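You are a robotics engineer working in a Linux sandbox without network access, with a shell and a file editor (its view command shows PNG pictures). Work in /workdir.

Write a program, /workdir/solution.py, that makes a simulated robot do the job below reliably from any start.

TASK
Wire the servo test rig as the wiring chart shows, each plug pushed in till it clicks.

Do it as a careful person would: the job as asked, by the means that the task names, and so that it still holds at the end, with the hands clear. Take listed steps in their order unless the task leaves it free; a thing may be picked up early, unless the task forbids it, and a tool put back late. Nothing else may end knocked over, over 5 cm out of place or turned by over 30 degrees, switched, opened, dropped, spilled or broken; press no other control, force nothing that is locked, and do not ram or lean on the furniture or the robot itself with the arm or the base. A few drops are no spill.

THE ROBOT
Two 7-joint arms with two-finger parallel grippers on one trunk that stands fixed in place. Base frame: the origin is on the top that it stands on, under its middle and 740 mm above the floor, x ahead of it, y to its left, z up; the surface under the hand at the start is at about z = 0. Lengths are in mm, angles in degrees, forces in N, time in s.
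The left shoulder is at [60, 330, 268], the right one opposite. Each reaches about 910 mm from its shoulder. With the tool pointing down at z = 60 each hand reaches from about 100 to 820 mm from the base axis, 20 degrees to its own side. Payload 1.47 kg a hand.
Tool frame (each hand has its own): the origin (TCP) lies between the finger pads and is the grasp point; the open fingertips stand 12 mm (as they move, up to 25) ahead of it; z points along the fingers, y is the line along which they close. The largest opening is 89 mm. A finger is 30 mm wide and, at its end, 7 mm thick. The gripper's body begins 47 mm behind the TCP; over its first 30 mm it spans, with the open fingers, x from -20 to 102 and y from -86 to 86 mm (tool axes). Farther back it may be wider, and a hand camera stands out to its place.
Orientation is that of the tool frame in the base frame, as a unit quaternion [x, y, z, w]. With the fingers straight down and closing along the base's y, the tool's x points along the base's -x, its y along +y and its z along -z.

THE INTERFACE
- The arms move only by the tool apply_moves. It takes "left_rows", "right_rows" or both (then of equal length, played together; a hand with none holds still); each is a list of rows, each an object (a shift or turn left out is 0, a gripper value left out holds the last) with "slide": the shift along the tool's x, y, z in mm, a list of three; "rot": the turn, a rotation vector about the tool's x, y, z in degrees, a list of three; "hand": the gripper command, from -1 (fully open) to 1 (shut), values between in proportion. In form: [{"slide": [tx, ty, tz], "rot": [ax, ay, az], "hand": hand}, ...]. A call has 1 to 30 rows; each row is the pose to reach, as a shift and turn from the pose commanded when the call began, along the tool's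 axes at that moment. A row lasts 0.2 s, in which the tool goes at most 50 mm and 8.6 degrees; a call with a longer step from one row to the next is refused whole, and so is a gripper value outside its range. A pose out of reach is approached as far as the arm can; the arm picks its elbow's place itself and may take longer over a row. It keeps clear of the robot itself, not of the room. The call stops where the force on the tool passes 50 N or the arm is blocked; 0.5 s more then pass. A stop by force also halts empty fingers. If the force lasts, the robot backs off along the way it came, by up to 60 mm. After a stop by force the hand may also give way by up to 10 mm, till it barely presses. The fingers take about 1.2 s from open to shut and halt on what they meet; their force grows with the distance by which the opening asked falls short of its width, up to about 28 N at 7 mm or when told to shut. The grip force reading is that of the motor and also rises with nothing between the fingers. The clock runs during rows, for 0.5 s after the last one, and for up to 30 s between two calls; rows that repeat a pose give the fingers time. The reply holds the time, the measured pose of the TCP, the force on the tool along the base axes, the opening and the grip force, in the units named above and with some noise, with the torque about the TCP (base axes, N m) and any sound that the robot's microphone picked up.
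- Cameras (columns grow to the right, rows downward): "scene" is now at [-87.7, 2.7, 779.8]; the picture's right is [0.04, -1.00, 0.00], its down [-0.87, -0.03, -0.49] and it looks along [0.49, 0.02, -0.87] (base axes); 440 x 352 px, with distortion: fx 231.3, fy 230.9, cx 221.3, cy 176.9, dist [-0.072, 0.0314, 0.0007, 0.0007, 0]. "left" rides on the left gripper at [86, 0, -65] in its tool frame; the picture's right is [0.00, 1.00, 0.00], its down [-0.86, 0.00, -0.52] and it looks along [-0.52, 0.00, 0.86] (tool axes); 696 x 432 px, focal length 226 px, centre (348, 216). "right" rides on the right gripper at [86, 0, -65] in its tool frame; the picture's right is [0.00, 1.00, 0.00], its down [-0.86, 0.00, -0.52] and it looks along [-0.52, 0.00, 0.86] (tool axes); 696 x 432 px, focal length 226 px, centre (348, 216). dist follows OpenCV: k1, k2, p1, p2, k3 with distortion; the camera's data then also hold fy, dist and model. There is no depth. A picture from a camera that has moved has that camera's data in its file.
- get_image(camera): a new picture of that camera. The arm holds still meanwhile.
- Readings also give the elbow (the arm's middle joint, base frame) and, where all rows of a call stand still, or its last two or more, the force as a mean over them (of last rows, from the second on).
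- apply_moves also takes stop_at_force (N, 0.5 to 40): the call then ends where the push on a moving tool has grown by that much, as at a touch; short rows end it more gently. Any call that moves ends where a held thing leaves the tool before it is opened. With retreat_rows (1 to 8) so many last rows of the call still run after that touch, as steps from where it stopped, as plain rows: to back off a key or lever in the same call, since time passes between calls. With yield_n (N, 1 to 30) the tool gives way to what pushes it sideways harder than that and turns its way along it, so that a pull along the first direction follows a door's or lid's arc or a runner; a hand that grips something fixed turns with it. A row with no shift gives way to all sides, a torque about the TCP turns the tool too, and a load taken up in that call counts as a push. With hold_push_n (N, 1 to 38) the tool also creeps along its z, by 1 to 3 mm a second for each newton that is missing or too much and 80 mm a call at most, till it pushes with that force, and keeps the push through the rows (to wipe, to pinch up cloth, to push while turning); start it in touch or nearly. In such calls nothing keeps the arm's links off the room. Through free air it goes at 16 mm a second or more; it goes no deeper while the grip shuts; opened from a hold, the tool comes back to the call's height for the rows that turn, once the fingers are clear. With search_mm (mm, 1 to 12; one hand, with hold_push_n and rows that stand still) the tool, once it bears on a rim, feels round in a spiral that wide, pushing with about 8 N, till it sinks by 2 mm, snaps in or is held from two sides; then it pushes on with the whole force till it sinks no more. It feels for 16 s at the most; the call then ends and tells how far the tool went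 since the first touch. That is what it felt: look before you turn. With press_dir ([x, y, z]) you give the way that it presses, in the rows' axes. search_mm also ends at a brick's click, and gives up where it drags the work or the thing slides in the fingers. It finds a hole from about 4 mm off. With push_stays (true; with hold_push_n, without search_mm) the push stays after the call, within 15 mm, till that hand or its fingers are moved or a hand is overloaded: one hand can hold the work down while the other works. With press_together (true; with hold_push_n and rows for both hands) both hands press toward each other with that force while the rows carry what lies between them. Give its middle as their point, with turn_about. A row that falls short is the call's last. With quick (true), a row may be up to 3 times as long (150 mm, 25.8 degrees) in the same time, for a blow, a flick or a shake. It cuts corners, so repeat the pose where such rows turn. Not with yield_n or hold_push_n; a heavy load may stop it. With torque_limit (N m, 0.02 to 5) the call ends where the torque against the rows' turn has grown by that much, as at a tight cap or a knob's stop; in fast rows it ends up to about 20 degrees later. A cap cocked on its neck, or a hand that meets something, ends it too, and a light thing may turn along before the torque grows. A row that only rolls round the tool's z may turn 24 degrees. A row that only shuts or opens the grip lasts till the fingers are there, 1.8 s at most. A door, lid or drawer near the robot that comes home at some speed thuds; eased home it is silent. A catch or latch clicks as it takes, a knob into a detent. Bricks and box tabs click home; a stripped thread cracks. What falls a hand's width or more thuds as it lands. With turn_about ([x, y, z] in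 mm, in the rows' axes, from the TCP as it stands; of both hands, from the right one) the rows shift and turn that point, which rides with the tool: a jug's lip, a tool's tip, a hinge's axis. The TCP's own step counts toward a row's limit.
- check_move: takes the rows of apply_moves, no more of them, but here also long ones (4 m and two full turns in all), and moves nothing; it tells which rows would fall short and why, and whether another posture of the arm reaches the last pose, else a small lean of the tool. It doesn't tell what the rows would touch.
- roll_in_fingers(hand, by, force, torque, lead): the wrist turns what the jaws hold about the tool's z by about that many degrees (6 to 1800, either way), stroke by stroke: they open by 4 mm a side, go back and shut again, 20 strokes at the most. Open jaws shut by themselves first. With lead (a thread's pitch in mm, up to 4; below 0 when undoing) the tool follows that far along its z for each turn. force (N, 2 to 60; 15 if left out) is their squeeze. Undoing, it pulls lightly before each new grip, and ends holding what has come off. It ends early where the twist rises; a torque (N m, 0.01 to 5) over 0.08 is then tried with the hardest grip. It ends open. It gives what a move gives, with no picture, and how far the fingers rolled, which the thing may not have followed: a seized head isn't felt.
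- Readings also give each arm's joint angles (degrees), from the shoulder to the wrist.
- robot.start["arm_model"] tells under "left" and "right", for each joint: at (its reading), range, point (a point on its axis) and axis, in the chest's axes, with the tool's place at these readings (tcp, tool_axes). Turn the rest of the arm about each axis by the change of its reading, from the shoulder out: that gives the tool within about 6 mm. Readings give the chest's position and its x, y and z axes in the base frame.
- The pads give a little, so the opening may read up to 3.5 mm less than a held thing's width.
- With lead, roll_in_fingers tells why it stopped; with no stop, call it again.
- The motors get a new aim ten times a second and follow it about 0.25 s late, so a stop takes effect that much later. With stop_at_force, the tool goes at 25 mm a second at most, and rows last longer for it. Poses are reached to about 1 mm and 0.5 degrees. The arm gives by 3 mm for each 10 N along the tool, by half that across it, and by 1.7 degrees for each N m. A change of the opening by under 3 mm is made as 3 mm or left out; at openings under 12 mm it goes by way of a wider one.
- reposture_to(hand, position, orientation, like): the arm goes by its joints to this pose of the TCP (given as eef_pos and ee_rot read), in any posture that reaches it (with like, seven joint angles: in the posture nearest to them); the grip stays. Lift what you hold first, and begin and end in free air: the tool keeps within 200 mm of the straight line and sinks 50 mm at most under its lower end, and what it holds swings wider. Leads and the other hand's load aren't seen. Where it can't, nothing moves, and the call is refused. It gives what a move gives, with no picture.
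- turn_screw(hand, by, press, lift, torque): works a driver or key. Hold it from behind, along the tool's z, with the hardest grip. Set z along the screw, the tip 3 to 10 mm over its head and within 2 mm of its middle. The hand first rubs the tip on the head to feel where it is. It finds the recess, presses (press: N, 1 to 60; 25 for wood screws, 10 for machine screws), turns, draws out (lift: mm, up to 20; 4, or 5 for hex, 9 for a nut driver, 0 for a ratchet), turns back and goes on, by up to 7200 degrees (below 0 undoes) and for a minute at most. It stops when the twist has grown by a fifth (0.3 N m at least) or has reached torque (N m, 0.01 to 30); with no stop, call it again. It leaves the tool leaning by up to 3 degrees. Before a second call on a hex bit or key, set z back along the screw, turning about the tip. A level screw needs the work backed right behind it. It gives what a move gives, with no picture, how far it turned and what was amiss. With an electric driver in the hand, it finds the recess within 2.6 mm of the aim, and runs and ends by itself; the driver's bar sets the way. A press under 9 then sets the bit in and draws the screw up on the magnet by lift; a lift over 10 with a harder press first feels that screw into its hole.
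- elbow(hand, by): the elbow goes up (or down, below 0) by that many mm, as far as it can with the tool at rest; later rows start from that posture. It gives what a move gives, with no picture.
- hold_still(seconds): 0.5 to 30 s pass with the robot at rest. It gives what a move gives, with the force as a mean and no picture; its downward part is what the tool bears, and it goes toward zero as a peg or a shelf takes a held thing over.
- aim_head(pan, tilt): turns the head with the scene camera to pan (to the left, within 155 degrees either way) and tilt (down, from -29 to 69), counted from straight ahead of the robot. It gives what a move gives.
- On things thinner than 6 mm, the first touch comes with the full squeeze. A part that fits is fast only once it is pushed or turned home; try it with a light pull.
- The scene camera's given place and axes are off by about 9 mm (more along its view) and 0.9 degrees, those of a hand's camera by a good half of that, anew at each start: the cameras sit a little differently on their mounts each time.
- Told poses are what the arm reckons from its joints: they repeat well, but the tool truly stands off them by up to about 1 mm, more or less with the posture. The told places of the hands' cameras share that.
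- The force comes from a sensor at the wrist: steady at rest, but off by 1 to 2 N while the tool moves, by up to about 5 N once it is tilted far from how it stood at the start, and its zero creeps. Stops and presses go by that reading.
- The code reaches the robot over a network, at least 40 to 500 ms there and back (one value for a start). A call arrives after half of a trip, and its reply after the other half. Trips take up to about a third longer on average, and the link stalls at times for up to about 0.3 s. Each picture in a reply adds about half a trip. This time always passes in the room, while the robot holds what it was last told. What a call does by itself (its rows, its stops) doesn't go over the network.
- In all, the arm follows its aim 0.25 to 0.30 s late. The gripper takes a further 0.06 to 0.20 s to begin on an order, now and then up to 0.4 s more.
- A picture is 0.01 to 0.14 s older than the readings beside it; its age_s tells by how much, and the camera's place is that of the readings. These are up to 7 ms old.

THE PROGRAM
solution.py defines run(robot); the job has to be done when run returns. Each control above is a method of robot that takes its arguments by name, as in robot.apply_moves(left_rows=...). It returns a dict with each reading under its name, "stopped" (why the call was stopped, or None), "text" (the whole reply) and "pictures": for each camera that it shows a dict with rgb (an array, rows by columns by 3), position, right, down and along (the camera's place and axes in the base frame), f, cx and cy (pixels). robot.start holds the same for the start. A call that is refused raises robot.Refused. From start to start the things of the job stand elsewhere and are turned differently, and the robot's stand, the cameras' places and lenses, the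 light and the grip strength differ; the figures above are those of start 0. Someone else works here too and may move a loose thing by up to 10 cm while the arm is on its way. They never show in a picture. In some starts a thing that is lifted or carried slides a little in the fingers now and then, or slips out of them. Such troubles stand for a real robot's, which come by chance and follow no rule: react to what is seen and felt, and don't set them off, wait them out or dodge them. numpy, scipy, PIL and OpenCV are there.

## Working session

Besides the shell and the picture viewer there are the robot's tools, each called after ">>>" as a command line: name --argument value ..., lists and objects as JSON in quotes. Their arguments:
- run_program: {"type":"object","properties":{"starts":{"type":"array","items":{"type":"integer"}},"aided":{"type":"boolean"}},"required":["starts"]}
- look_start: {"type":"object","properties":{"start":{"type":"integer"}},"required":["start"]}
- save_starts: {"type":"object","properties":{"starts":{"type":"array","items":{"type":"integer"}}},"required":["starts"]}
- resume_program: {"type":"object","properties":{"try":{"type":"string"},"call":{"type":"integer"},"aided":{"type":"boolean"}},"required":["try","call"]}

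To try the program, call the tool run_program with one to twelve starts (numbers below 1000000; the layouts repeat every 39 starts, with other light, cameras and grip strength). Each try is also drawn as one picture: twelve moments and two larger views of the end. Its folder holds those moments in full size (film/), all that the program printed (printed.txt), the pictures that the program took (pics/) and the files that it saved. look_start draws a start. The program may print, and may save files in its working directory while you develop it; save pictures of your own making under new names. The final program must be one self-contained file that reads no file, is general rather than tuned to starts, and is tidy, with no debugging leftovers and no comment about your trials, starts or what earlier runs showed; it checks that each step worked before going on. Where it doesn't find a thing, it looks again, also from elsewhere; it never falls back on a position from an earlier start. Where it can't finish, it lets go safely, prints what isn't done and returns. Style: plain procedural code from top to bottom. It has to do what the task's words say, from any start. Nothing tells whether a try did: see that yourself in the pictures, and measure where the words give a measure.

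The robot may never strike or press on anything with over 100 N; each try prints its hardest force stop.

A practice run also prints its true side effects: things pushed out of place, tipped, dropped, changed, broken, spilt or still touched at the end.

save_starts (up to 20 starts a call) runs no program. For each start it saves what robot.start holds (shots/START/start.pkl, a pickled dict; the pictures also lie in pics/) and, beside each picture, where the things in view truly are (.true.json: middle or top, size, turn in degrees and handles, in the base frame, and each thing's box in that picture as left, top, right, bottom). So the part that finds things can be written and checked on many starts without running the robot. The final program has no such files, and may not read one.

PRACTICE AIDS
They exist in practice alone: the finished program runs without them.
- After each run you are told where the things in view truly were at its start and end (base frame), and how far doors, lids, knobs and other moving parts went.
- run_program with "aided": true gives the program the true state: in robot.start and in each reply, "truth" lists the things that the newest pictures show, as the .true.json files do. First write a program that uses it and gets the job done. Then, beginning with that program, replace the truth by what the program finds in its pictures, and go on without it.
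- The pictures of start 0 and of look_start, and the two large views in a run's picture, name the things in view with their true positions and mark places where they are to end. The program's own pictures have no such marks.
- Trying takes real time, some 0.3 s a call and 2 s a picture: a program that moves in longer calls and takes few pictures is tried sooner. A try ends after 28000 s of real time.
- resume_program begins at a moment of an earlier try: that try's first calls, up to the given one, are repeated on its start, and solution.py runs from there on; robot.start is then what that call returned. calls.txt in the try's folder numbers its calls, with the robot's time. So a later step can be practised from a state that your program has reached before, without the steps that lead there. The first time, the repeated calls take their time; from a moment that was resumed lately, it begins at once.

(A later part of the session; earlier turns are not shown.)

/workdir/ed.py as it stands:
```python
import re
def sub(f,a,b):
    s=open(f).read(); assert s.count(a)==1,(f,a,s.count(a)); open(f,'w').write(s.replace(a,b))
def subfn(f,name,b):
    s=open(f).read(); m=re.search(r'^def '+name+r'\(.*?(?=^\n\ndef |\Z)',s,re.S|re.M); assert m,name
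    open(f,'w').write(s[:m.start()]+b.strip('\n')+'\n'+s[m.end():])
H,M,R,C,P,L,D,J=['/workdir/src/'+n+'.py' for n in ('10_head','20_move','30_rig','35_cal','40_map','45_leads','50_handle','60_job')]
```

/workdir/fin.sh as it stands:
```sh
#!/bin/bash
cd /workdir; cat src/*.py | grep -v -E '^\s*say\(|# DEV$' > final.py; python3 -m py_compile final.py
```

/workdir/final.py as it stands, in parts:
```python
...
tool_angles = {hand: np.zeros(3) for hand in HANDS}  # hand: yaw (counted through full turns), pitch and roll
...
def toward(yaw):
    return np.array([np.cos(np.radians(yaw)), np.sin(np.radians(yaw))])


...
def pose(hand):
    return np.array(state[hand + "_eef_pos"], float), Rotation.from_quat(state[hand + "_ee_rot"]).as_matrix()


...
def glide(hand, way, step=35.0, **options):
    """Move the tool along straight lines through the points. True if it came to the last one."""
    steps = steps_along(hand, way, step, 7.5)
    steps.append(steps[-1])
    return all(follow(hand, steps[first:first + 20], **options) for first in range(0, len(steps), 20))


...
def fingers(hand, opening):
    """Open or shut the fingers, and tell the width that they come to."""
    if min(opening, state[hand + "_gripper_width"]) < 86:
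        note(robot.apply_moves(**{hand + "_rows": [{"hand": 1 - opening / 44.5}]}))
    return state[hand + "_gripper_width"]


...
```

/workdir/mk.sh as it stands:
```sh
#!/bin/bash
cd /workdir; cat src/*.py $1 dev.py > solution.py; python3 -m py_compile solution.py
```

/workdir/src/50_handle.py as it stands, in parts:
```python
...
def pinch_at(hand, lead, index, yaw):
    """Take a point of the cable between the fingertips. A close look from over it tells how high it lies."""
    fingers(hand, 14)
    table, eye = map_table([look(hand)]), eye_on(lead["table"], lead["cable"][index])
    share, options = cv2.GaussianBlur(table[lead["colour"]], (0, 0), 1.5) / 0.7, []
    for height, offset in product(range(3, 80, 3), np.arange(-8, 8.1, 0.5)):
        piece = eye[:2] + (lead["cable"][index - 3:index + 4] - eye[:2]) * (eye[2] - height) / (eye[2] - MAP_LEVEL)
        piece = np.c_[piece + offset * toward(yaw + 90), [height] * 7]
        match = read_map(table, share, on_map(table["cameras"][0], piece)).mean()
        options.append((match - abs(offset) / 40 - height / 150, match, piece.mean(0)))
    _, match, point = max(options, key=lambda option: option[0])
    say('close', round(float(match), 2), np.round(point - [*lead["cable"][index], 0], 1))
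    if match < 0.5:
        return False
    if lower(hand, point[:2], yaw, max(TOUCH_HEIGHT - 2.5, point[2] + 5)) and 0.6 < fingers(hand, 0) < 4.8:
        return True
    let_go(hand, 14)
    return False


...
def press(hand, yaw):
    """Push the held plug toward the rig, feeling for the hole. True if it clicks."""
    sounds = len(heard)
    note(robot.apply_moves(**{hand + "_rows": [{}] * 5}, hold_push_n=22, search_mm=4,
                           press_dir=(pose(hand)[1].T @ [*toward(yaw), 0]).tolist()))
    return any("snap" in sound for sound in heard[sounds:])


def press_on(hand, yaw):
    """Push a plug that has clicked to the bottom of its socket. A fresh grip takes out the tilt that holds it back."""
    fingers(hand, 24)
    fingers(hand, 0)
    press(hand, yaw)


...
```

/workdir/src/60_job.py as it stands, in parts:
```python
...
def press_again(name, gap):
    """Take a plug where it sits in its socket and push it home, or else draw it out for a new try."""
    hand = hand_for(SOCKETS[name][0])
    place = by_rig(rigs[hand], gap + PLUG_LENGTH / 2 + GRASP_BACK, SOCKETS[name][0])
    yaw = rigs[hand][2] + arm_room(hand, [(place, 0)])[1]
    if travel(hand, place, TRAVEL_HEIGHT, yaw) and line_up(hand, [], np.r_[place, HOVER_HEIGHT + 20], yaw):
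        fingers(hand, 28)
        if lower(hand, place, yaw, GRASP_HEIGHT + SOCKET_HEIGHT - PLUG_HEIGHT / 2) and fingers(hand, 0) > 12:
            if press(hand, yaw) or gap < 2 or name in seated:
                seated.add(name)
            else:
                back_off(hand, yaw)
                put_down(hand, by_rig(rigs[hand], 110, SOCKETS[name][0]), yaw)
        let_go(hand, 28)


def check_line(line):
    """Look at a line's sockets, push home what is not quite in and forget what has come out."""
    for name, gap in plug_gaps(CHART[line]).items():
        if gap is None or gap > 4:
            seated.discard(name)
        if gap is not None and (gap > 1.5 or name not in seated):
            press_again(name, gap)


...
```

```bash
cd /workdir && grep -E "^    |press|gaps" runs/074_start3054/log.txt | cut -c1-220
```

```text
1 press l 423.7 278.5 59.2 yaw 0 F -1.7 -0.1 0.0 w 16.9 27.6 j 96 -92 -145 t 365.3  ['[9.9, 0.8, 2.7]', 'heard: snap', 'sank']
    pressed tool [423.7 278.5  59.2] plug [429.0, 278.0, 36.0] 90 F [-1.7, -0.1, 0.0] ['heard: snap'] 1
3 fingers<press_on l 423.7 278.5 59.2 yaw 0 F -0.3 -0.2 0.2 w 23.9 0.0 j 96 -92 -145 t 366.8  
4 fingers<press_on l 423.6 278.4 59.1 yaw 0 F -0.3 -0.4 0.2 w 17.2 28.2 j 96 -92 -145 t 368.1  
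5 press<press_on l 425.5 279.0 60.5 yaw 0 pitch -5.4 F -1.4 0.1 0.9 w 16.9 27.8 j 100 -97 -148 t 379.4  ['[1.6, 0.8, 1.4]', 'sank']
    pressed on tool [425.5 279.   60.5] plug [428.0, 278.0, 37.0] 86 F [-1.4, 0.1, 0.9] ['heard: snap'] 1
    pull tool [423.6 278.   58.5] plug [429.0, 278.0, 36.0] 91 F [-1.7, -3.3, -4.7] ['heard: snap'] 1
    pull tool [423.6 278.   58.5] plug [429.0, 278.0, 36.0] 91 F [0.6, -3.5, -6.4] ['heard: snap'] 1
    pull tool [423.6 278.   58.5] plug [429.0, 278.0, 36.0] 91 F [2.9, -3.3, -8.1] ['heard: snap'] 1
    pull tool [423.5 278.   58.5] plug [429.0, 278.0, 36.0] 91 F [2.9, -3.4, -8.0] ['heard: snap'] 1
    pull tool [423.5 278.   58.5] plug [428.0, 278.0, 36.0] 91 F [5.3, -3.4, -9.5] ['heard: snap'] 1
    pull tool [423.4 278.   58.4] plug [428.0, 278.0, 36.0] 91 F [7.6, -3.4, -11.1] ['heard: snap'] 1
    pull tool [423.4 278.   58.4] plug [428.0, 278.0, 36.0] 91 F [7.6, -3.4, -11.3] ['heard: snap'] 1
    pull tool [422.7 278.2  58.4] plug [428.0, 278.0, 36.0] 91 F [8.6, -4.9, -12.0] ['heard: snap'] 1
    pull tool [422.  278.   58.4] plug [427.0, 278.0, 36.0] 91 F [8.4, -3.4, -12.0] ['heard: snap'] 1
26 fingers<press_on l 422.0 277.9 58.3 yaw 0 F -0.5 -0.1 0.2 w 23.9 0.0 j 96 -92 -144 t 394.0  
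27 fingers<press_on l 422.0 277.9 58.3 yaw 0 F -0.6 -0.3 0.3 w 17.2 27.8 j 96 -92 -144 t 395.5  
28 press<press_on l 425.1 278.5 60.0 yaw 0 pitch -4.0 F -1.2 -0.6 0.2 w 16.9 27.6 j 101 -96 -146 t 404.0  ['[2.8, 0.4, 1.6]', 'sank']
    pressed on tool [425.1 278.5  60. ] plug [428.0, 278.0, 37.0] 87 F [-1.2, -0.6, 0.2] ['heard: snap'] 1
    pull tool [423.6 278.   58.4] plug [429.0, 278.0, 36.0] 91 F [-2.1, -1.5, -2.8] ['heard: snap'] 1
    pull tool [423.6 278.1  58.4] plug [429.0, 278.0, 36.0] 91 F [0.5, -2.9, -4.7] ['heard: snap'] 1
    pull tool [423.6 278.1  58.4] plug [429.0, 278.0, 36.0] 91 F [0.4, -2.8, -4.6] ['heard: snap'] 1
    pull tool [423.5 278.1  58.3] plug [428.0, 278.0, 36.0] 91 F [2.8, -2.9, -6.2] ['heard: snap'] 1
    pull tool [423.5 278.2  58.4] plug [428.0, 278.0, 36.0] 91 F [7.2, -3.4, -11.3] ['heard: snap'] 1
    pull tool [423.5 278.2  58.4] plug [428.0, 278.0, 36.0] 91 F [7.1, -3.4, -11.3] ['heard: snap'] 1
    pull tool [423.4 278.1  58.3] plug [428.0, 278.0, 36.0] 91 F [7.9, -2.9, -9.6] ['heard: snap'] 1
    pull tool [422.1 278.   58.4] plug [427.0, 278.0, 36.0] 91 F [8.7, -3.4, -12.3] ['heard: snap'] 1
    out tool [336.9  68.8 189.9] plug [427.0, 278.0, 36.0] 91 F [-0.6, -0.3, 0.3] ['heard: snap'] 1
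86 look<view<plug_gaps<check_line PIC 31 left
gaps {'battery OUT': np.float64(2.0), 'stop IN': np.float64(1.0)}
87 reposture<hop<travel<press_again l 422.7 278.6 190.4 yaw 16 F -0.3 -0.3 0.3 w 88.9 0.0 j 17 -9 -153 t 464.6  
89 follow<glide<line_up<press_again l 422.5 278.6 130.2 yaw 0 F -0.3 -0.1 0.3 w 88.9 0.1 j 54 -45 -160 t 468.4  
90 line_up<press_again<check_line l 422.2 278.1 130.2 yaw 0 F -0.3 -0.3 0.4 w 88.9 0.1 j 80 -70 -142 t 469.7  
91 fingers<press_again<check_line l 422.3 278.2 130.3 yaw 0 F -0.2 -0.4 0.4 w 28.3 0.1 j 80 -70 -142 t 471.4  
92 follow<glide<lower<press_again l 422.0 278.2 109.0 yaw 0 F -0.3 -0.6 0.3 w 28.3 0.0 j 83 -75 -142 t 472.5  
93 follow<glide<lower<press_again l 422.9 277.9 59.0 yaw 0 F -0.3 -0.4 0.3 w 28.3 0.0 j 96 -92 -142 t 475.4  
94 fingers<press_again<check_line l 422.8 278.0 59.0 yaw 0 F -0.5 -0.3 0.6 w 17.2 28.1 j 96 -92 -142 t 476.9  
95 press<press_again<check_line l 425.5 278.6 59.9 yaw 0 pitch -3.1 F -1.8 -0.1 0.8 w 16.9 27.9 j 99 -95 -144 t 483.5  ['[2.3, 0.5, 1.0]', 'sank']
96 fingers<let_go<press_again<check_line l 425.6 278.6 59.9 yaw 0 pitch -3.1 F -0.4 0.0 0.4 w 28.1 0.1 j 99 -95 -144 t 484.8  
    checked tool [425.8 278.6 130. ] plug [429.0, 278.0, 37.0] 88 F [-0.3, 0.1, 0.5] ['heard: snap'] 1
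102 fingers<view<plug_gaps<check_line l 432.6 236.2 190.6 yaw 0 F -0.4 -0.2 0.5 w 88.9 0.0 j 22 -7 -164 t 492.9  
104 look<view<plug_gaps<check_line PIC 33 left
gaps {'battery OUT': np.float64(0.5), 'stop IN': np.float64(0.5)}
```

```bash
cd /workdir && python3 - <<'EOF'
exec(open('ed.py').read())
sub(D,'''    fingers(hand, 0)
    press(hand, yaw)
''','''    fingers(hand, 0)
    glide(hand, [[*(pose(hand)[0] + [*(12 * toward(yaw)), 0]), *tool_angles[hand]]], step=1, stop_at_force=17)
''')
sub(J,'''            if press(hand, yaw) or gap < 2 or name in seated:
''','''            if name in seated:
                press_on(hand, yaw)
            elif press(hand, yaw) or gap < 2:
''')
EOF
./mk.sh tmp/ex.py
```

```text
(no output)
```

>>> resume_program --try "071_start3054" --call 205 --aided true

```text
start 3054: the program ran to its end; ended at 453 s after 87 calls; force stops 0; side effects: none; picture: runs/075_start3054/film.png
truly, at the start (base frame, mm): power lead middle [266.0, 19.0, 3.0]; power plug middle [372.0, 38.0, 7.0], turned -102.0 degrees; power plug middle [355.0, -40.0, 7.0], turned -102.0 degrees; bus lead middle [283.0, 164.0, 3.0]; bus plug middle [391.0, 179.0, 7.0], turned -104.0 degrees; bus plug middle [372.0, 101.0, 7.0], turned -104.0 degrees; camera lead middle [230.0, -278.0, 3.0]; camera plug middle [329.0, -239.0, 7.0], turned -91.0 degrees; camera plug middle [328.0, -319.0, 7.0], turned -91.0 degrees; power lead middle [236.0, 301.0, 3.0]; power plug middle [343.0, 300.0, 7.0], turned -113.0 degrees; power plug middle [312.0, 226.0, 7.0], turned -113.0 degrees; bus lead middle [281.0, -119.0, 3.0]; bus plug middle [387.0, -93.0, 7.0], turned -98.0 degrees; bus plug middle [375.0, -173.0, 7.0], turned -98.0 degrees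; wiring chart middle [625.0, 0.0, 133.0], turned -90.0 degrees
truly, at the end (base frame, mm): power lead middle [266.0, 19.0, 3.0]; power plug middle [372.0, 38.0, 7.0], turned -102.0 degrees; power plug middle [355.0, -40.0, 7.0], turned -102.0 degrees; bus lead middle [299.0, -486.0, 3.0]; bus plug middle [395.0, -435.0, 7.0], turned -88.0 degrees; bus plug middle [404.0, -523.0, 7.0], turned -84.0 degrees; camera lead middle [230.0, -278.0, 3.0]; camera plug middle [329.0, -239.0, 7.0], turned -91.0 degrees; camera plug middle [328.0, -319.0, 7.0], turned -91.0 degrees; power lead middle [331.0, 236.0, 18.0]; power plug middle [427.0, 278.0, 36.0], turned -90.0 degrees; power plug middle [429.0, 194.0, 36.0], turned -90.0 degrees; bus lead middle [304.0, -618.0, 3.0]; bus plug middle [404.0, -572.0, 7.0], turned -93.0 degrees; bus plug middle [405.0, -671.0, 7.0], turned -94.0 degrees; wiring chart middle [625.0, 0.0, 133.0], turned -90.0 degrees
```

```bash
cd /workdir && grep -E "^    |press|gaps" runs/075_start3054/log.txt | cut -c1-320
```

```text
1 press l 423.7 278.5 59.2 yaw 0 F -1.7 -0.1 0.0 w 16.9 27.6 j 96 -92 -145 t 365.3  ['[9.9, 0.8, 2.7]', 'heard: snap', 'sank']
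    pressed tool [423.7 278.5  59.2] plug [429.0, 278.0, 36.0] 90 F [-1.7, -0.1, 0.0] ['heard: snap'] 1
3 fingers<press_on l 423.7 278.5 59.2 yaw 0 F -0.1 -0.2 0.1 w 23.9 0.0 j 96 -92 -145 t 366.8  
4 fingers<press_on l 423.6 278.4 59.1 yaw 0 F -0.4 -0.4 0.3 w 17.2 28.2 j 96 -92 -145 t 368.1  
5 follow<glide<press_on l 423.8 278.4 59.3 yaw 0 pitch -0.9 F -1.0 -0.6 0.7 w 17.2 27.3 j 97 -93 -146 t 370.3  ['stopped in row 8 (left hand): the force on the tool changed by as much as was asked']
    pressed on tool [423.8 278.4  59.3] plug [429.0, 278.0, 36.0] 89 F [-1.0, -0.6, 0.7] ['heard: snap'] 1
    pull tool [423.3 278.1  58.8] plug [429.0, 278.0, 36.0] 91 F [1.7, -3.1, 0.3] ['heard: snap'] 1
    pull tool [423.3 278.1  58.8] plug [429.0, 278.0, 36.0] 91 F [1.9, -3.2, 0.4] ['heard: snap'] 1
    pull tool [423.2 278.1  58.8] plug [429.0, 278.0, 36.0] 91 F [4.2, -3.5, 0.1] ['heard: snap'] 1
    pull tool [423.3 277.9  58.7] plug [429.0, 278.0, 36.0] 91 F [6.8, -3.9, -1.4] ['heard: snap'] 1
    pull tool [423.3 277.9  58.7] plug [429.0, 278.0, 36.0] 91 F [6.9, -3.9, -1.4] ['heard: snap'] 1
    pull tool [422.9 278.   58.7] plug [428.0, 278.0, 36.0] 91 F [8.7, -3.9, -2.4] ['heard: snap'] 1
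    pull tool [422.4 278.4  58.5] plug [428.0, 278.0, 36.0] 91 F [8.6, -4.1, -2.5] ['heard: snap'] 1
    pull tool [421.6 278.2  58.6] plug [427.0, 278.0, 36.0] 91 F [8.6, -3.7, -2.2] ['heard: snap'] 1
24 fingers<press_on l 421.6 278.2 58.5 yaw 0 pitch 0.7 F -0.4 -0.2 0.5 w 23.9 0.0 j 95 -91 -144 t 384.6  
25 fingers<press_on l 421.6 278.2 58.5 yaw 0 pitch 0.7 F -0.6 -0.2 0.7 w 16.9 28.1 j 95 -91 -144 t 386.1  
26 follow<glide<press_on l 423.7 278.1 58.9 yaw 0 F -1.1 0.0 0.4 w 16.9 27.8 j 97 -92 -144 t 389.4  ['stopped in row 13 (left hand): the force on the tool changed by as much as was asked']
    pressed on tool [423.7 278.1  58.9] plug [429.0, 278.0, 36.0] 90 F [-1.1, 0.0, 0.4] ['heard: snap'] 1
    pull tool [423.6 278.1  58.9] plug [429.0, 278.0, 36.0] 90 F [2.2, 0.1, 0.4] ['heard: snap'] 1
    pull tool [423.6 278.1  58.9] plug [429.0, 278.0, 36.0] 90 F [2.2, 0.0, 0.3] ['heard: snap'] 1
    pull tool [423.6 278.1  58.9] plug [429.0, 278.0, 36.0] 90 F [4.7, 0.1, 0.3] ['heard: snap'] 1
    pull tool [423.5 278.1  58.8] plug [429.0, 278.0, 36.0] 90 F [7.1, 0.2, 0.3] ['heard: snap'] 1
    pull tool [423.5 278.1  58.8] plug [429.0, 278.0, 36.0] 90 F [7.1, 0.1, 0.2] ['heard: snap'] 1
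    pull tool [423.2 278.1  58.7] plug [428.0, 278.0, 36.0] 90 F [8.7, -1.8, 0.2] ['heard: snap'] 1
    pull tool [422.2 277.9  58.7] plug [427.0, 278.0, 36.0] 91 F [8.0, -2.3, 0.3] ['heard: snap'] 1
    out tool [336.5  66.9 190.2] plug [427.0, 278.0, 36.0] 91 F [-0.3, -0.1, -0.1] ['heard: snap'] 1
82 look<view<plug_gaps<check_line PIC 29 left
gaps {'battery OUT': np.float64(1.5), 'stop IN': np.float64(0.5)}
    checked tool [432.2 236.6 190.1] plug [427.0, 278.0, 36.0] 91 F [-0.4, -0.2, 0.4] ['heard: snap'] 1
87 look<view<plug_gaps<check_line PIC 31 left
gaps {'battery OUT': np.float64(1.5), 'stop IN': np.float64(0.5)}
```

```bash
cd /workdir && python3 - <<'EOF'
exec(open('ed.py').read())
sub(J,'(gap > 1.5 or name not in seated)','(gap >= 1.5 or name not in seated)')
EOF
./mk.sh tmp/ex.py; sed -n '/^def press_again/,/^def first_end/p' src/60_job*
```

```text
def press_again(name, gap):
    """Take a plug where it sits in its socket and push it home, or else draw it out for a new try."""
    hand = hand_for(SOCKETS[name][0])
    place = by_rig(rigs[hand], gap + PLUG_LENGTH / 2 + GRASP_BACK, SOCKETS[name][0])
    yaw = rigs[hand][2] + arm_room(hand, [(place, 0)])[1]
    if travel(hand, place, TRAVEL_HEIGHT, yaw) and line_up(hand, [], np.r_[place, HOVER_HEIGHT + 20], yaw):
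        fingers(hand, 28)
        if lower(hand, place, yaw, GRASP_HEIGHT + SOCKET_HEIGHT - PLUG_HEIGHT / 2) and fingers(hand, 0) > 12:
            if name in seated:
                press_on(hand, yaw)
            elif press(hand, yaw) or gap < 2:
                seated.add(name)
            else:
                back_off(hand, yaw)
                put_down(hand, by_rig(rigs[hand], 110, SOCKETS[name][0]), yaw)
        let_go(hand, 28)


def check_line(line):
    """Look at a line's sockets, push home what is not quite in and forget what has come out."""
    for name, gap in plug_gaps(CHART[line]).items():
        if gap is None or gap > 4:
            seated.discard(name)
        if gap is not None and (gap >= 1.5 or name not in seated):
            press_again(name, gap)


def first_end(line, tries):
```

>>> resume_program --try "071_start3054" --call 205 --aided true

```text
start 3054: the program ran to its end; ended at 478 s after 102 calls; force stops 0; side effects: none; picture: runs/076_start3054/film.png
truly, at the start (base frame, mm): power lead middle [266.0, 19.0, 3.0]; power plug middle [372.0, 38.0, 7.0], turned -102.0 degrees; power plug middle [355.0, -40.0, 7.0], turned -102.0 degrees; bus lead middle [283.0, 164.0, 3.0]; bus plug middle [391.0, 179.0, 7.0], turned -104.0 degrees; bus plug middle [372.0, 101.0, 7.0], turned -104.0 degrees; camera lead middle [230.0, -278.0, 3.0]; camera plug middle [329.0, -239.0, 7.0], turned -91.0 degrees; camera plug middle [328.0, -319.0, 7.0], turned -91.0 degrees; power lead middle [236.0, 301.0, 3.0]; power plug middle [343.0, 300.0, 7.0], turned -113.0 degrees; power plug middle [312.0, 226.0, 7.0], turned -113.0 degrees; bus lead middle [281.0, -119.0, 3.0]; bus plug middle [387.0, -93.0, 7.0], turned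 -98.0 degrees; bus plug middle [375.0, -173.0, 7.0], turned -98.0 degrees; wiring chart middle [625.0, 0.0, 133.0], turned -90.0 degrees
truly, at the end (base frame, mm): power lead middle [266.0, 19.0, 3.0]; power plug middle [372.0, 38.0, 7.0], turned -102.0 degrees; power plug middle [355.0, -40.0, 7.0], turned -102.0 degrees; bus lead middle [299.0, -486.0, 3.0]; bus plug middle [395.0, -435.0, 7.0], turned -88.0 degrees; bus plug middle [404.0, -523.0, 7.0], turned -84.0 degrees; camera lead middle [230.0, -278.0, 3.0]; camera plug middle [329.0, -239.0, 7.0], turned -91.0 degrees; camera plug middle [328.0, -319.0, 7.0], turned -91.0 degrees; power lead middle [332.0, 236.0, 19.0]; power plug middle [429.0, 278.0, 36.0], turned -90.0 degrees; power plug middle [429.0, 194.0, 36.0], turned -90.0 degrees; bus lead middle [304.0, -618.0, 3.0]; bus plug middle [404.0, -572.0, 7.0], turned -93.0 degrees; bus plug middle [405.0, -671.0, 7.0], turned -94.0 degrees; wiring chart middle [625.0, 0.0, 133.0], turned -90.0 degrees
```

```bash
cd /workdir && cp -r src tmp/src_077 && cp final.py tmp/final_071.py && ./mk.sh && ./fin.sh && awk 'length>120 {print FILENAME": "FNR": "length}' final.py
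```

```text
(no output)
```

>>> run_program --starts '[3055,3056,3057,3058,3059,3060,3061,3062,3063,3064,3065,3066]'

```text
start 3055: the program ran to its end; ended at 1044 s after 492 calls; force stops 0; side effects: none; picture: runs/077_start3055/film.png
truly, at the start (base frame, mm): power lead middle [256.0, 1.0, 3.0]; power plug middle [359.0, 28.0, 7.0], turned -97.0 degrees; power plug middle [349.0, -51.0, 7.0], turned -97.0 degrees; bus lead middle [246.0, 153.0, 3.0]; bus plug middle [350.0, 184.0, 7.0], turned -95.0 degrees; bus plug middle [342.0, 104.0, 7.0], turned -95.0 degrees; camera lead middle [253.0, -216.0, 3.0]; camera plug middle [358.0, -231.0, 7.0], turned -120.0 degrees; camera plug middle [318.0, -300.0, 7.0], turned -120.0 degrees; power lead middle [301.0, 318.0, 3.0]; power plug middle [406.0, 336.0, 7.0], turned -102.0 degrees; power plug middle [389.0, 258.0, 7.0], turned -102.0 degrees; bus lead middle [275.0, -115.0, 3.0]; bus plug middle [382.0, -98.0, 7.0], turned -103.0 degrees; bus plug middle [364.0, -176.0, 7.0], turned -103.0 degrees; wiring chart middle [625.0, 0.0, 133.0], turned -90.0 degrees
truly, at the end (base frame, mm): power lead middle [332.0, 110.0, 19.0]; power plug middle [429.0, 146.0, 36.0], turned -90.0 degrees; power plug middle [429.0, 73.0, 36.0], turned -90.0 degrees; bus lead middle [334.0, -97.0, 21.0]; bus plug middle [430.0, -27.0, 36.0], turned -90.0 degrees; bus plug middle [430.0, -168.0, 36.0], turned -90.0 degrees; camera lead middle [333.0, -39.0, 18.0]; camera plug middle [428.0, 23.0, 36.0], turned -89.0 degrees; camera plug middle [429.0, -101.0, 36.0], turned -90.0 degrees; power lead middle [332.0, 236.0, 19.0]; power plug middle [429.0, 278.0, 36.0], turned -90.0 degrees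; power plug middle [429.0, 194.0, 36.0], turned -90.0 degrees; bus lead middle [332.0, -248.0, 19.0]; bus plug middle [430.0, -212.0, 36.0], turned -90.0 degrees; bus plug middle [430.0, -285.0, 36.0], turned -90.0 degrees; spare wheel middle [360.0, -770.0, 13.0], turned 40.0 degrees
All ten plugs have clicked home.

start 3056: the program ran to its end; ended at 1040 s after 588 calls; force stops 0; side effects: none; picture: runs/077_start3056/film.png
truly, at the start (base frame, mm): power lead middle [247.0, 185.0, 3.0]; power plug middle [342.0, 232.0, 7.0], turned -86.0 degrees; power plug middle [348.0, 152.0, 7.0], turned -86.0 degrees; bus lead middle [190.0, 160.0, 4.0]; bus plug middle [291.0, 194.0, 7.0], turned -95.0 degrees; bus plug middle [290.0, 113.0, 7.0], turned -94.0 degrees; camera lead middle [243.0, -184.0, 4.0]; camera plug middle [336.0, -132.0, 8.0], turned -84.0 degrees; camera plug middle [347.0, -210.0, 7.0], turned -83.0 degrees; power lead middle [271.0, 349.0, 3.0]; power plug middle [344.0, 427.0, 7.0], turned -65.0 degrees; power plug middle [377.0, 354.0, 7.0], turned -65.0 degrees; bus lead middle [249.0, -99.0, 4.0]; bus plug middle [310.0, -9.0, 7.0], turned -56.0 degrees; bus plug middle [355.0, -75.0, 7.0], turned -56.0 degrees; wiring chart middle [625.0, 100.0, 133.0], turned -90.0 degrees
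truly, at the end (base frame, mm): power lead middle [332.0, 210.0, 19.0]; power plug middle [429.0, 246.0, 36.0], turned -90.0 degrees; power plug middle [429.0, 173.0, 36.0], turned -90.0 degrees; bus lead middle [335.0, 7.0, 21.0]; bus plug middle [430.0, 73.0, 36.0], turned -90.0 degrees; bus plug middle [430.0, -68.0, 36.0], turned -90.0 degrees; camera lead middle [334.0, 61.0, 18.0]; camera plug middle [428.0, 123.0, 36.0], turned -90.0 degrees; camera plug middle [428.0, -1.0, 36.0], turned -90.0 degrees; power lead middle [332.0, 335.0, 19.0]; power plug middle [429.0, 378.0, 36.0], turned -90.0 degrees; power plug middle [429.0, 294.0, 36.0], turned -90.0 degrees; bus lead middle [332.0, -149.0, 19.0]; bus plug middle [430.0, -112.0, 36.0], turned -90.0 degrees; bus plug middle [430.0, -185.0, 36.0], turned -90.0 degrees; spare wheel middle [360.0, -670.0, 13.0], turned 40.0 degrees
All ten plugs have clicked home.

start 3057: the program ran to its end; ended at 1606 s after 769 calls; force stops 0; side effects: none; picture: runs/077_start3057/film.png
truly, at the start (base frame, mm): power lead middle [247.0, -12.0, 4.0]; power plug middle [353.0, -20.0, 7.0], turned -115.0 degrees; power plug middle [318.0, -92.0, 7.0], turned -116.0 degrees; bus lead middle [229.0, 69.0, 5.0]; bus plug middle [327.0, 119.0, 7.0], turned -85.0 degrees; bus plug middle [332.0, 40.0, 8.0], turned -83.0 degrees; camera lead middle [260.0, -331.0, 4.0]; camera plug middle [346.0, -289.0, 8.0], turned -92.0 degrees; camera plug middle [371.0, -360.0, 7.0], turned -84.0 degrees; power lead middle [207.0, 123.0, 3.0]; power plug middle [307.0, 163.0, 7.0], turned -90.0 degrees; power plug middle [306.0, 83.0, 7.0], turned -89.0 degrees; bus lead middle [255.0, -239.0, 5.0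]; bus plug middle [342.0, -160.0, 7.0], turned -67.0 degrees; bus plug middle [353.0, -239.0, 7.0], turned -63.0 degrees; wiring chart middle [623.0, -49.0, 133.0], turned -88.0 degrees
truly, at the end (base frame, mm): power lead middle [332.0, 60.0, 25.0]; power plug middle [429.0, 23.0, 36.0], turned 90.0 degrees; power plug middle [429.0, 96.0, 36.0], turned 90.0 degrees; bus lead middle [334.0, -147.0, 21.0]; bus plug middle [430.0, -77.0, 36.0], turned -90.0 degrees; bus plug middle [430.0, -218.0, 36.0], turned -90.0 degrees; camera lead middle [334.0, -89.0, 18.0]; camera plug middle [428.0, -27.0, 36.0], turned -90.0 degrees; camera plug middle [429.0, -151.0, 36.0], turned -90.0 degrees; power lead middle [332.0, 186.0, 19.0]; power plug middle [429.0, 228.0, 36.0], turned -90.0 degrees; power plug middle [429.0, 144.0, 36.0], turned -90.0 degrees; bus lead middle [332.0, -296.0, 20.0]; bus plug middle [430.0, -262.0, 36.0], turned -90.0 degrees; bus plug middle [430.0, -335.0, 36.0], turned -90.0 degrees; spare wheel middle [360.0, -820.0, 13.0], turned 40.0 degrees
All ten plugs have clicked home.

start 3058: the program ran to its end; ended at 1010 s after 492 calls; force stops 0; side effects: none; picture: runs/077_start3058/film.png
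truly, at the start (base frame, mm): power lead middle [246.0, -30.0, 4.0]; power plug middle [333.0, 36.0, 7.0], turned -74.0 degrees; power plug middle [351.0, -46.0, 7.0], turned -76.0 degrees; bus lead middle [230.0, 111.0, 3.0]; bus plug middle [315.0, 179.0, 7.0], turned -73.0 degrees; bus plug middle [339.0, 103.0, 7.0], turned -73.0 degrees; camera lead middle [254.0, -291.0, 3.0]; camera plug middle [339.0, -228.0, 7.0], turned -76.0 degrees; camera plug middle [359.0, -305.0, 7.0], turned -76.0 degrees; power lead middle [285.0, 338.0, 3.0]; power plug middle [392.0, 347.0, 7.0], turned -107.0 degrees; power plug middle [368.0, 271.0, 7.0], turned -107.0 degrees; bus lead middle [282.0, -103.0, 3.0]; bus plug middle [390.0, -90.0, 7.0], turned -104.0 degrees; bus plug middle [370.0, -167.0, 7.0], turned -104.0 degrees; wiring chart middle [625.0, -5.0, 133.0], turned -91.0 degrees
truly, at the end (base frame, mm): power lead middle [332.0, 110.0, 19.0]; power plug middle [429.0, 146.0, 36.0], turned -90.0 degrees; power plug middle [429.0, 73.0, 36.0], turned -90.0 degrees; bus lead middle [334.0, -97.0, 21.0]; bus plug middle [430.0, -27.0, 36.0], turned -90.0 degrees; bus plug middle [430.0, -168.0, 36.0], turned -90.0 degrees; camera lead middle [333.0, -39.0, 18.0]; camera plug middle [428.0, 23.0, 36.0], turned -89.0 degrees; camera plug middle [429.0, -101.0, 36.0], turned -90.0 degrees; power lead middle [332.0, 236.0, 19.0]; power plug middle [429.0, 278.0, 36.0], turned -90.0 degrees; power plug middle [429.0, 194.0, 36.0], turned -90.0 degrees; bus lead middle [332.0, -248.0, 19.0]; bus plug middle [431.0, -212.0, 36.0], turned -90.0 degrees; bus plug middle [430.0, -285.0, 36.0], turned -90.0 degrees; spare wheel middle [360.0, -770.0, 13.0], turned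 40.0 degrees
All ten plugs have clicked home.

start 3059: the program ran to its end; ended at 1309 s after 639 calls; force stops 0; side effects: none; picture: runs/077_start3059/film.png
truly, at the start (base frame, mm): power lead middle [289.0, 84.0, 5.0]; power plug middle [378.0, 146.0, 7.0], turned -79.0 degrees; power plug middle [393.0, 67.0, 7.0], turned -79.0 degrees; bus lead middle [204.0, 197.0, 3.0]; bus plug middle [304.0, 240.0, 7.0], turned -88.0 degrees; bus plug middle [306.0, 160.0, 7.0], turned -88.0 degrees; camera lead middle [217.0, -187.0, 3.0]; camera plug middle [300.0, -121.0, 7.0], turned -73.0 degrees; camera plug middle [323.0, -197.0, 7.0], turned -73.0 degrees; power lead middle [292.0, 388.0, 3.0]; power plug middle [399.0, 396.0, 7.0], turned -108.0 degrees; power plug middle [374.0, 320.0, 7.0], turned -108.0 degrees; bus lead middle [225.0, 6.0, 4.0]; bus plug middle [328.0, 2.0, 8.0], turned -119.0 degrees; bus plug middle [308.0, -62.0, 7.0], turned -107.0 degrees; wiring chart middle [625.0, 100.0, 133.0], turned -90.0 degrees
truly, at the end (base frame, mm): power lead middle [332.0, 214.0, 18.0]; power plug middle [429.0, 246.0, 36.0], turned -90.0 degrees; power plug middle [429.0, 173.0, 36.0], turned -90.0 degrees; bus lead middle [334.0, 2.0, 20.0]; bus plug middle [430.0, 73.0, 36.0], turned -90.0 degrees; bus plug middle [430.0, -68.0, 36.0], turned -90.0 degrees; camera lead middle [333.0, 60.0, 18.0]; camera plug middle [428.0, 123.0, 36.0], turned -90.0 degrees; camera plug middle [428.0, -1.0, 36.0], turned -89.0 degrees; power lead middle [332.0, 336.0, 19.0]; power plug middle [429.0, 378.0, 36.0], turned -90.0 degrees; power plug middle [429.0, 294.0, 36.0], turned -90.0 degrees; bus lead middle [332.0, -148.0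, 19.0]; bus plug middle [430.0, -112.0, 36.0], turned -90.0 degrees; bus plug middle [430.0, -185.0, 36.0], turned -90.0 degrees; spare wheel middle [360.0, -670.0, 13.0], turned 40.0 degrees
All ten plugs have clicked home.

start 3060: the program ran to its end; ended at 962 s after 490 calls; force stops 0; side effects: none; picture: runs/077_start3060/film.png
truly, at the start (base frame, mm): power lead middle [262.0, -21.0, 3.0]; power plug middle [350.0, 41.0, 7.0], turned -78.0 degrees; power plug middle [367.0, -38.0, 7.0], turned -78.0 degrees; bus lead middle [183.0, 42.0, 4.0]; bus plug middle [287.0, 82.0, 7.0], turned -89.0 degrees; bus plug middle [282.0, 3.0, 7.0], turned -90.0 degrees; camera lead middle [263.0, -292.0, 3.0]; camera plug middle [363.0, -256.0, 7.0], turned -92.0 degrees; camera plug middle [360.0, -336.0, 7.0], turned -92.0 degrees; power lead middle [232.0, 291.0, 3.0]; power plug middle [333.0, 328.0, 7.0], turned -92.0 degrees; power plug middle [330.0, 248.0, 7.0], turned -92.0 degrees; bus lead middle [231.0, -148.0, 3.0]; bus plug middle [333.0, -111.0, 7.0], turned -92.0 degrees; bus plug middle [331.0, -191.0, 7.0], turned -91.0 degrees; wiring chart middle [625.0, 0.0, 133.0], turned -90.0 degrees
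truly, at the end (base frame, mm): power lead middle [332.0, 110.0, 19.0]; power plug middle [429.0, 146.0, 36.0], turned -90.0 degrees; power plug middle [429.0, 73.0, 36.0], turned -91.0 degrees; bus lead middle [334.0, -97.0, 21.0]; bus plug middle [430.0, -27.0, 36.0], turned -89.0 degrees; bus plug middle [430.0, -168.0, 36.0], turned -90.0 degrees; camera lead middle [333.0, -39.0, 18.0]; camera plug middle [428.0, 23.0, 36.0], turned -90.0 degrees; camera plug middle [429.0, -101.0, 36.0], turned -90.0 degrees; power lead middle [332.0, 236.0, 19.0]; power plug middle [429.0, 278.0, 36.0], turned -90.0 degrees; power plug middle [429.0, 194.0, 36.0], turned -90.0 degrees; bus lead middle [332.0, -248.0, 19.0]; bus plug middle [430.0, -285.0, 36.0], turned -90.0 degrees; spare wheel middle [360.0, -770.0, 13.0], turned 40.0 degrees; spare wheel middle [450.0, -800.0, 13.0], turned 0.0 degrees
All ten plugs have clicked home.

start 3061: the program ran to its end; ended at 901 s after 518 calls; force stops 0; side effects: none; picture: runs/077_start3061/film.png
truly, at the start (base frame, mm): power lead middle [287.0, -44.0, 10.0]; power plug middle [358.0, 34.0, 7.0], turned -65.0 degrees; power plug middle [392.0, -39.0, 7.0], turned -65.0 degrees; bus lead middle [261.0, 157.0, 3.0]; bus plug middle [369.0, 163.0, 7.0], turned -108.0 degrees; bus plug middle [344.0, 87.0, 7.0], turned -108.0 degrees; camera lead middle [269.0, -317.0, 3.0]; camera plug middle [355.0, -253.0, 7.0], turned -76.0 degrees; camera plug middle [375.0, -331.0, 7.0], turned -76.0 degrees; power lead middle [295.0, 260.0, 3.0]; power plug middle [385.0, 318.0, 7.0], turned -79.0 degrees; power plug middle [399.0, 239.0, 7.0], turned -79.0 degrees; bus lead middle [193.0, -53.0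, 3.0]; bus plug middle [291.0, -7.0, 7.0], turned -86.0 degrees; bus plug middle [296.0, -87.0, 7.0], turned -86.0 degrees; wiring chart middle [628.0, 2.0, 133.0], turned -90.0 degrees
truly, at the end (base frame, mm): power lead middle [332.0, 109.0, 23.0]; power plug middle [429.0, 146.0, 36.0], turned -90.0 degrees; power plug middle [429.0, 73.0, 36.0], turned -90.0 degrees; bus lead middle [334.0, -97.0, 21.0]; bus plug middle [430.0, -27.0, 36.0], turned -89.0 degrees; bus plug middle [430.0, -168.0, 36.0], turned -90.0 degrees; camera lead middle [333.0, -39.0, 18.0]; camera plug middle [429.0, 23.0, 36.0], turned -90.0 degrees; camera plug middle [428.0, -101.0, 36.0], turned -90.0 degrees; power lead middle [332.0, 236.0, 19.0]; power plug middle [429.0, 278.0, 36.0], turned -90.0 degrees; power plug middle [429.0, 194.0, 36.0], turned -90.0 degrees; bus lead middle [332.0, -248.0, 19.0]; bus plug middle [430.0, -212.0, 36.0], turned -90.0 degrees; bus plug middle [430.0, -285.0, 36.0], turned -90.0 degrees; spare wheel middle [360.0, -770.0, 13.0], turned 40.0 degrees
All ten plugs have clicked home.

start 3062: the program ran to its end; ended at 1043 s after 517 calls; force stops 0; side effects: none; picture: runs/077_start3062/film.png
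truly, at the start (base frame, mm): power lead middle [297.0, 76.0, 5.0]; power plug middle [400.0, 101.0, 7.0], turned -99.0 degrees; power plug middle [387.0, 22.0, 7.0], turned -99.0 degrees; bus lead middle [264.0, 169.0, 3.0]; bus plug middle [357.0, 225.0, 7.0], turned -82.0 degrees; bus plug middle [370.0, 146.0, 7.0], turned -80.0 degrees; camera lead middle [277.0, -264.0, 3.0]; camera plug middle [340.0, -178.0, 7.0], turned -59.0 degrees; camera plug middle [382.0, -247.0, 7.0], turned -59.0 degrees; power lead middle [170.0, 207.0, 4.0]; power plug middle [253.0, 275.0, 7.0], turned -73.0 degrees; power plug middle [276.0, 199.0, 8.0], turned -73.0 degrees; bus lead middle [176.0, 53.0, 3.0]; bus plug middle [285.0, 49.0, 7.0], turned -114.0 degrees; bus plug middle [253.0, -24.0, 7.0], turned -114.0 degrees; wiring chart middle [632.0, 58.0, 133.0], turned -90.0 degrees
truly, at the end (base frame, mm): power lead middle [332.0, 161.0, 25.0]; power plug middle [428.0, 196.0, 36.0], turned 144.0 degrees; power plug middle [428.0, 123.0, 37.0], turned -90.0 degrees; bus lead middle [335.0, -45.0, 20.0]; bus plug middle [430.0, 23.0, 36.0], turned -90.0 degrees; bus plug middle [430.0, -118.0, 36.0], turned -90.0 degrees; camera lead middle [333.0, 11.0, 19.0]; camera plug middle [428.0, 73.0, 36.0], turned -90.0 degrees; camera plug middle [428.0, -51.0, 36.0], turned -90.0 degrees; power lead middle [332.0, 286.0, 19.0]; power plug middle [429.0, 328.0, 36.0], turned -90.0 degrees; power plug middle [429.0, 244.0, 36.0], turned -90.0 degrees; bus lead middle [332.0, -198.0, 19.0]; bus plug middle [430.0, -162.0, 36.0], turned -90.0 degrees; bus plug middle [430.0, -235.0, 36.0], turned -90.0 degrees; spare wheel middle [360.0, -720.0, 13.0], turned 40.0 degrees
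No click yet at stop OUT.
No click yet at stop OUT.
No click yet at controller POWER.
All ten plugs have clicked home.

start 3063: the program ran to its end; ended at 845 s after 488 calls; force stops 0; side effects: none; picture: runs/077_start3063/film.png
truly, at the start (base frame, mm): power lead middle [281.0, -11.0, 3.0]; power plug middle [368.0, 51.0, 7.0], turned -76.0 degrees; power plug middle [387.0, -27.0, 7.0], turned -76.0 degrees; bus lead middle [287.0, 128.0, 4.0]; bus plug middle [388.0, 170.0, 7.0], turned -88.0 degrees; bus plug middle [388.0, 90.0, 7.0], turned -90.0 degrees; camera lead middle [280.0, -232.0, 3.0]; camera plug middle [386.0, -227.0, 7.0], turned -110.0 degrees; camera plug middle [359.0, -303.0, 7.0], turned -110.0 degrees; power lead middle [283.0, 220.0, 3.0]; power plug middle [347.0, 306.0, 7.0], turned -57.0 degrees; power plug middle [388.0, 239.0, 7.0], turned -59.0 degrees; bus lead middle [291.0, -114.0, 3.0]; bus plug middle [396.0, -85.0, 7.0], turned -96.0 degrees; bus plug middle [387.0, -164.0, 7.0], turned -96.0 degrees; wiring chart middle [625.0, 0.0, 133.0], turned -90.0 degrees
truly, at the end (base frame, mm): power lead middle [332.0, 110.0, 19.0]; power plug middle [429.0, 146.0, 36.0], turned -90.0 degrees; power plug middle [429.0, 73.0, 36.0], turned -90.0 degrees; bus lead middle [334.0, -97.0, 21.0]; bus plug middle [431.0, -27.0, 36.0], turned -90.0 degrees; bus plug middle [430.0, -168.0, 36.0], turned -90.0 degrees; camera lead middle [334.0, -39.0, 18.0]; camera plug middle [428.0, 23.0, 36.0], turned -90.0 degrees; camera plug middle [429.0, -101.0, 36.0], turned -90.0 degrees; power lead middle [332.0, 236.0, 19.0]; power plug middle [429.0, 278.0, 36.0], turned -90.0 degrees; power plug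 middle [429.0, 194.0, 36.0], turned -90.0 degrees; bus lead middle [332.0, -248.0, 19.0]; bus plug middle [430.0, -212.0, 36.0], turned -90.0 degrees; bus plug middle [430.0, -285.0, 36.0], turned -90.0 degrees; spare wheel middle [360.0, -770.0, 13.0], turned 40.0 degrees
All ten plugs have clicked home.

start 3064: the program ran to its end; ended at 1293 s after 605 calls; force stops 0; side effects: none; picture: runs/077_start3064/film.png
truly, at the start (base frame, mm): power lead middle [234.0, 101.0, 4.0]; power plug middle [341.0, 149.0, 7.0], turned -82.0 degrees; power plug middle [322.0, 65.0, 7.0], turned -83.0 degrees; bus lead middle [236.0, 248.0, 3.0]; bus plug middle [338.0, 275.0, 7.0], turned -96.0 degrees; bus plug middle [335.0, 206.0, 7.0], turned -95.0 degrees; camera lead middle [292.0, -159.0, 3.0]; camera plug middle [398.0, -143.0, 7.0], turned -103.0 degrees; camera plug middle [379.0, -221.0, 7.0], turned -103.0 degrees; power lead middle [273.0, 341.0, 3.0]; power plug middle [356.0, 409.0, 7.0], turned -72.0 degrees; power plug middle [380.0, 332.0, 7.0], turned -75.0 degrees; bus lead middle [228.0, 11.0, 4.0]; bus plug middle [325.0, 23.0, 7.0], turned -111.0 degrees; bus plug middle [323.0, -61.0, 7.0], turned -109.0 degrees; wiring chart middle [625.0, 102.0, 133.0], turned -88.0 degrees
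truly, at the end (base frame, mm): power lead middle [331.0, 208.0, 26.0]; power plug middle [429.0, 173.0, 36.0], turned 89.0 degrees; power plug middle [429.0, 246.0, 36.0], turned 90.0 degrees; bus lead middle [335.0, 1.0, 21.0]; bus plug middle [430.0, 73.0, 36.0], turned -90.0 degrees; bus plug middle [430.0, -68.0, 36.0], turned -90.0 degrees; camera lead middle [333.0, 61.0, 18.0]; camera plug middle [429.0, 123.0, 36.0], turned -90.0 degrees; camera plug middle [428.0, -1.0, 36.0], turned -90.0 degrees; power lead middle [332.0, 335.0, 19.0]; power plug middle [429.0, 378.0, 36.0], turned -90.0 degrees; power plug middle [429.0, 294.0, 36.0], turned -90.0 degrees; bus lead middle [332.0, -148.0, 19.0]; bus plug middle [430.0, -112.0, 36.0], turned -90.0 degrees; bus plug middle [430.0, -185.0, 36.0], turned -90.0 degrees; spare wheel middle [360.0, -670.0, 13.0], turned 40.0 degrees
All ten plugs have clicked home.

start 3065: the program ran to its end; ended at 1425 s after 684 calls; force stops 0; side effects: none; picture: runs/077_start3065/film.png
truly, at the start (base frame, mm): power lead middle [241.0, 20.0, 3.0]; power plug middle [342.0, 54.0, 7.0], turned -93.0 degrees; power plug middle [337.0, -26.0, 7.0], turned -93.0 degrees; bus lead middle [266.0, 138.0, 3.0]; bus plug middle [367.0, 178.0, 7.0], turned -90.0 degrees; bus plug middle [367.0, 98.0, 7.0], turned -90.0 degrees; camera lead middle [179.0, -201.0, 3.0]; camera plug middle [272.0, -149.0, 7.0], turned -83.0 degrees; camera plug middle [282.0, -228.0, 7.0], turned -83.0 degrees; power lead middle [186.0, 208.0, 4.0]; power plug middle [291.0, 230.0, 7.0], turned -101.0 degrees; power plug middle [276.0, 150.0, 8.0], turned -100.0 degrees; bus lead middle [287.0, -166.0, 3.0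]; bus plug middle [388.0, -126.0, 7.0], turned -90.0 degrees; bus plug middle [388.0, -206.0, 7.0], turned -90.0 degrees; wiring chart middle [625.0, 0.0, 133.0], turned -90.0 degrees
truly, at the end (base frame, mm): power lead middle [332.0, 110.0, 19.0]; power plug middle [429.0, 146.0, 36.0], turned -90.0 degrees; power plug middle [429.0, 73.0, 36.0], turned -90.0 degrees; bus lead middle [334.0, -97.0, 20.0]; bus plug middle [430.0, -27.0, 36.0], turned -90.0 degrees; bus plug middle [430.0, -168.0, 36.0], turned -90.0 degrees; camera lead middle [334.0, -39.0, 18.0]; camera plug middle [429.0, 23.0, 36.0], turned -90.0 degrees; camera plug middle [429.0, -101.0, 36.0], turned -90.0 degrees; power lead middle [331.0, 233.0, 23.0]; power plug middle [429.0, 278.0, 36.0], turned 0.0 degrees; power plug middle [429.0, 194.0, 36.0], turned -90.0 degrees; bus lead middle [332.0, -248.0, 19.0]; bus plug middle [430.0, -212.0, 36.0], turned -90.0 degrees; bus plug middle [430.0, -285.0, 36.0], turned -90.0 degrees; spare wheel middle [360.0, -770.0, 13.0], turned 40.0 degrees
All ten plugs have clicked home.

start 3066: the program ran to its end; ended at 1112 s after 587 calls; force stops 0; side effects: none; picture: runs/077_start3066/film.png
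truly, at the start (base frame, mm): power lead middle [250.0, 124.0, 3.0]; power plug middle [357.0, 127.0, 7.0], turned -110.0 degrees; power plug middle [329.0, 52.0, 7.0], turned -110.0 degrees; bus lead middle [296.0, 212.0, 3.0]; bus plug middle [393.0, 261.0, 7.0], turned -85.0 degrees; bus plug middle [400.0, 182.0, 7.0], turned -85.0 degrees; camera lead middle [277.0, -132.0, 3.0]; camera plug middle [383.0, -150.0, 7.0], turned -121.0 degrees; camera plug middle [341.0, -218.0, 7.0], turned -121.0 degrees; power lead middle [288.0, 435.0, 3.0]; power plug middle [394.0, 453.0, 7.0], turned -102.0 degrees; power plug middle [376.0, 375.0, 7.0], turned -102.0 degrees; bus lead middle [283.0, -31.0, 3.0]; bus plug middle [388.0, -7.0, 7.0], turned -99.0 degrees; bus plug middle [376.0, -86.0, 7.0], turned -99.0 degrees; wiring chart middle [625.0, 100.0, 133.0], turned -90.0 degrees
truly, at the end (base frame, mm): power lead middle [332.0, 210.0, 19.0]; power plug middle [429.0, 246.0, 36.0], turned -90.0 degrees; power plug middle [429.0, 173.0, 36.0], turned -90.0 degrees; bus lead middle [334.0, 2.0, 21.0]; bus plug middle [430.0, 73.0, 36.0], turned -90.0 degrees; bus plug middle [430.0, -68.0, 37.0], turned -89.0 degrees; camera lead middle [333.0, 61.0, 18.0]; camera plug middle [428.0, 123.0, 36.0], turned -90.0 degrees; camera plug middle [429.0, -1.0, 36.0], turned -90.0 degrees; power lead middle [332.0, 335.0, 19.0]; power plug middle [429.0, 378.0, 36.0], turned -90.0 degrees; power plug middle [429.0, 294.0, 36.0], turned -90.0 degrees; bus lead middle [332.0, -149.0, 19.0]; bus plug middle [430.0, -112.0, 36.0], turned -90.0 degrees; bus plug middle [430.0, -185.0, 36.0], turned -90.0 degrees; spare wheel middle [360.0, -670.0, 13.0], turned 40.0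 degrees
All ten plugs have clicked home.
```

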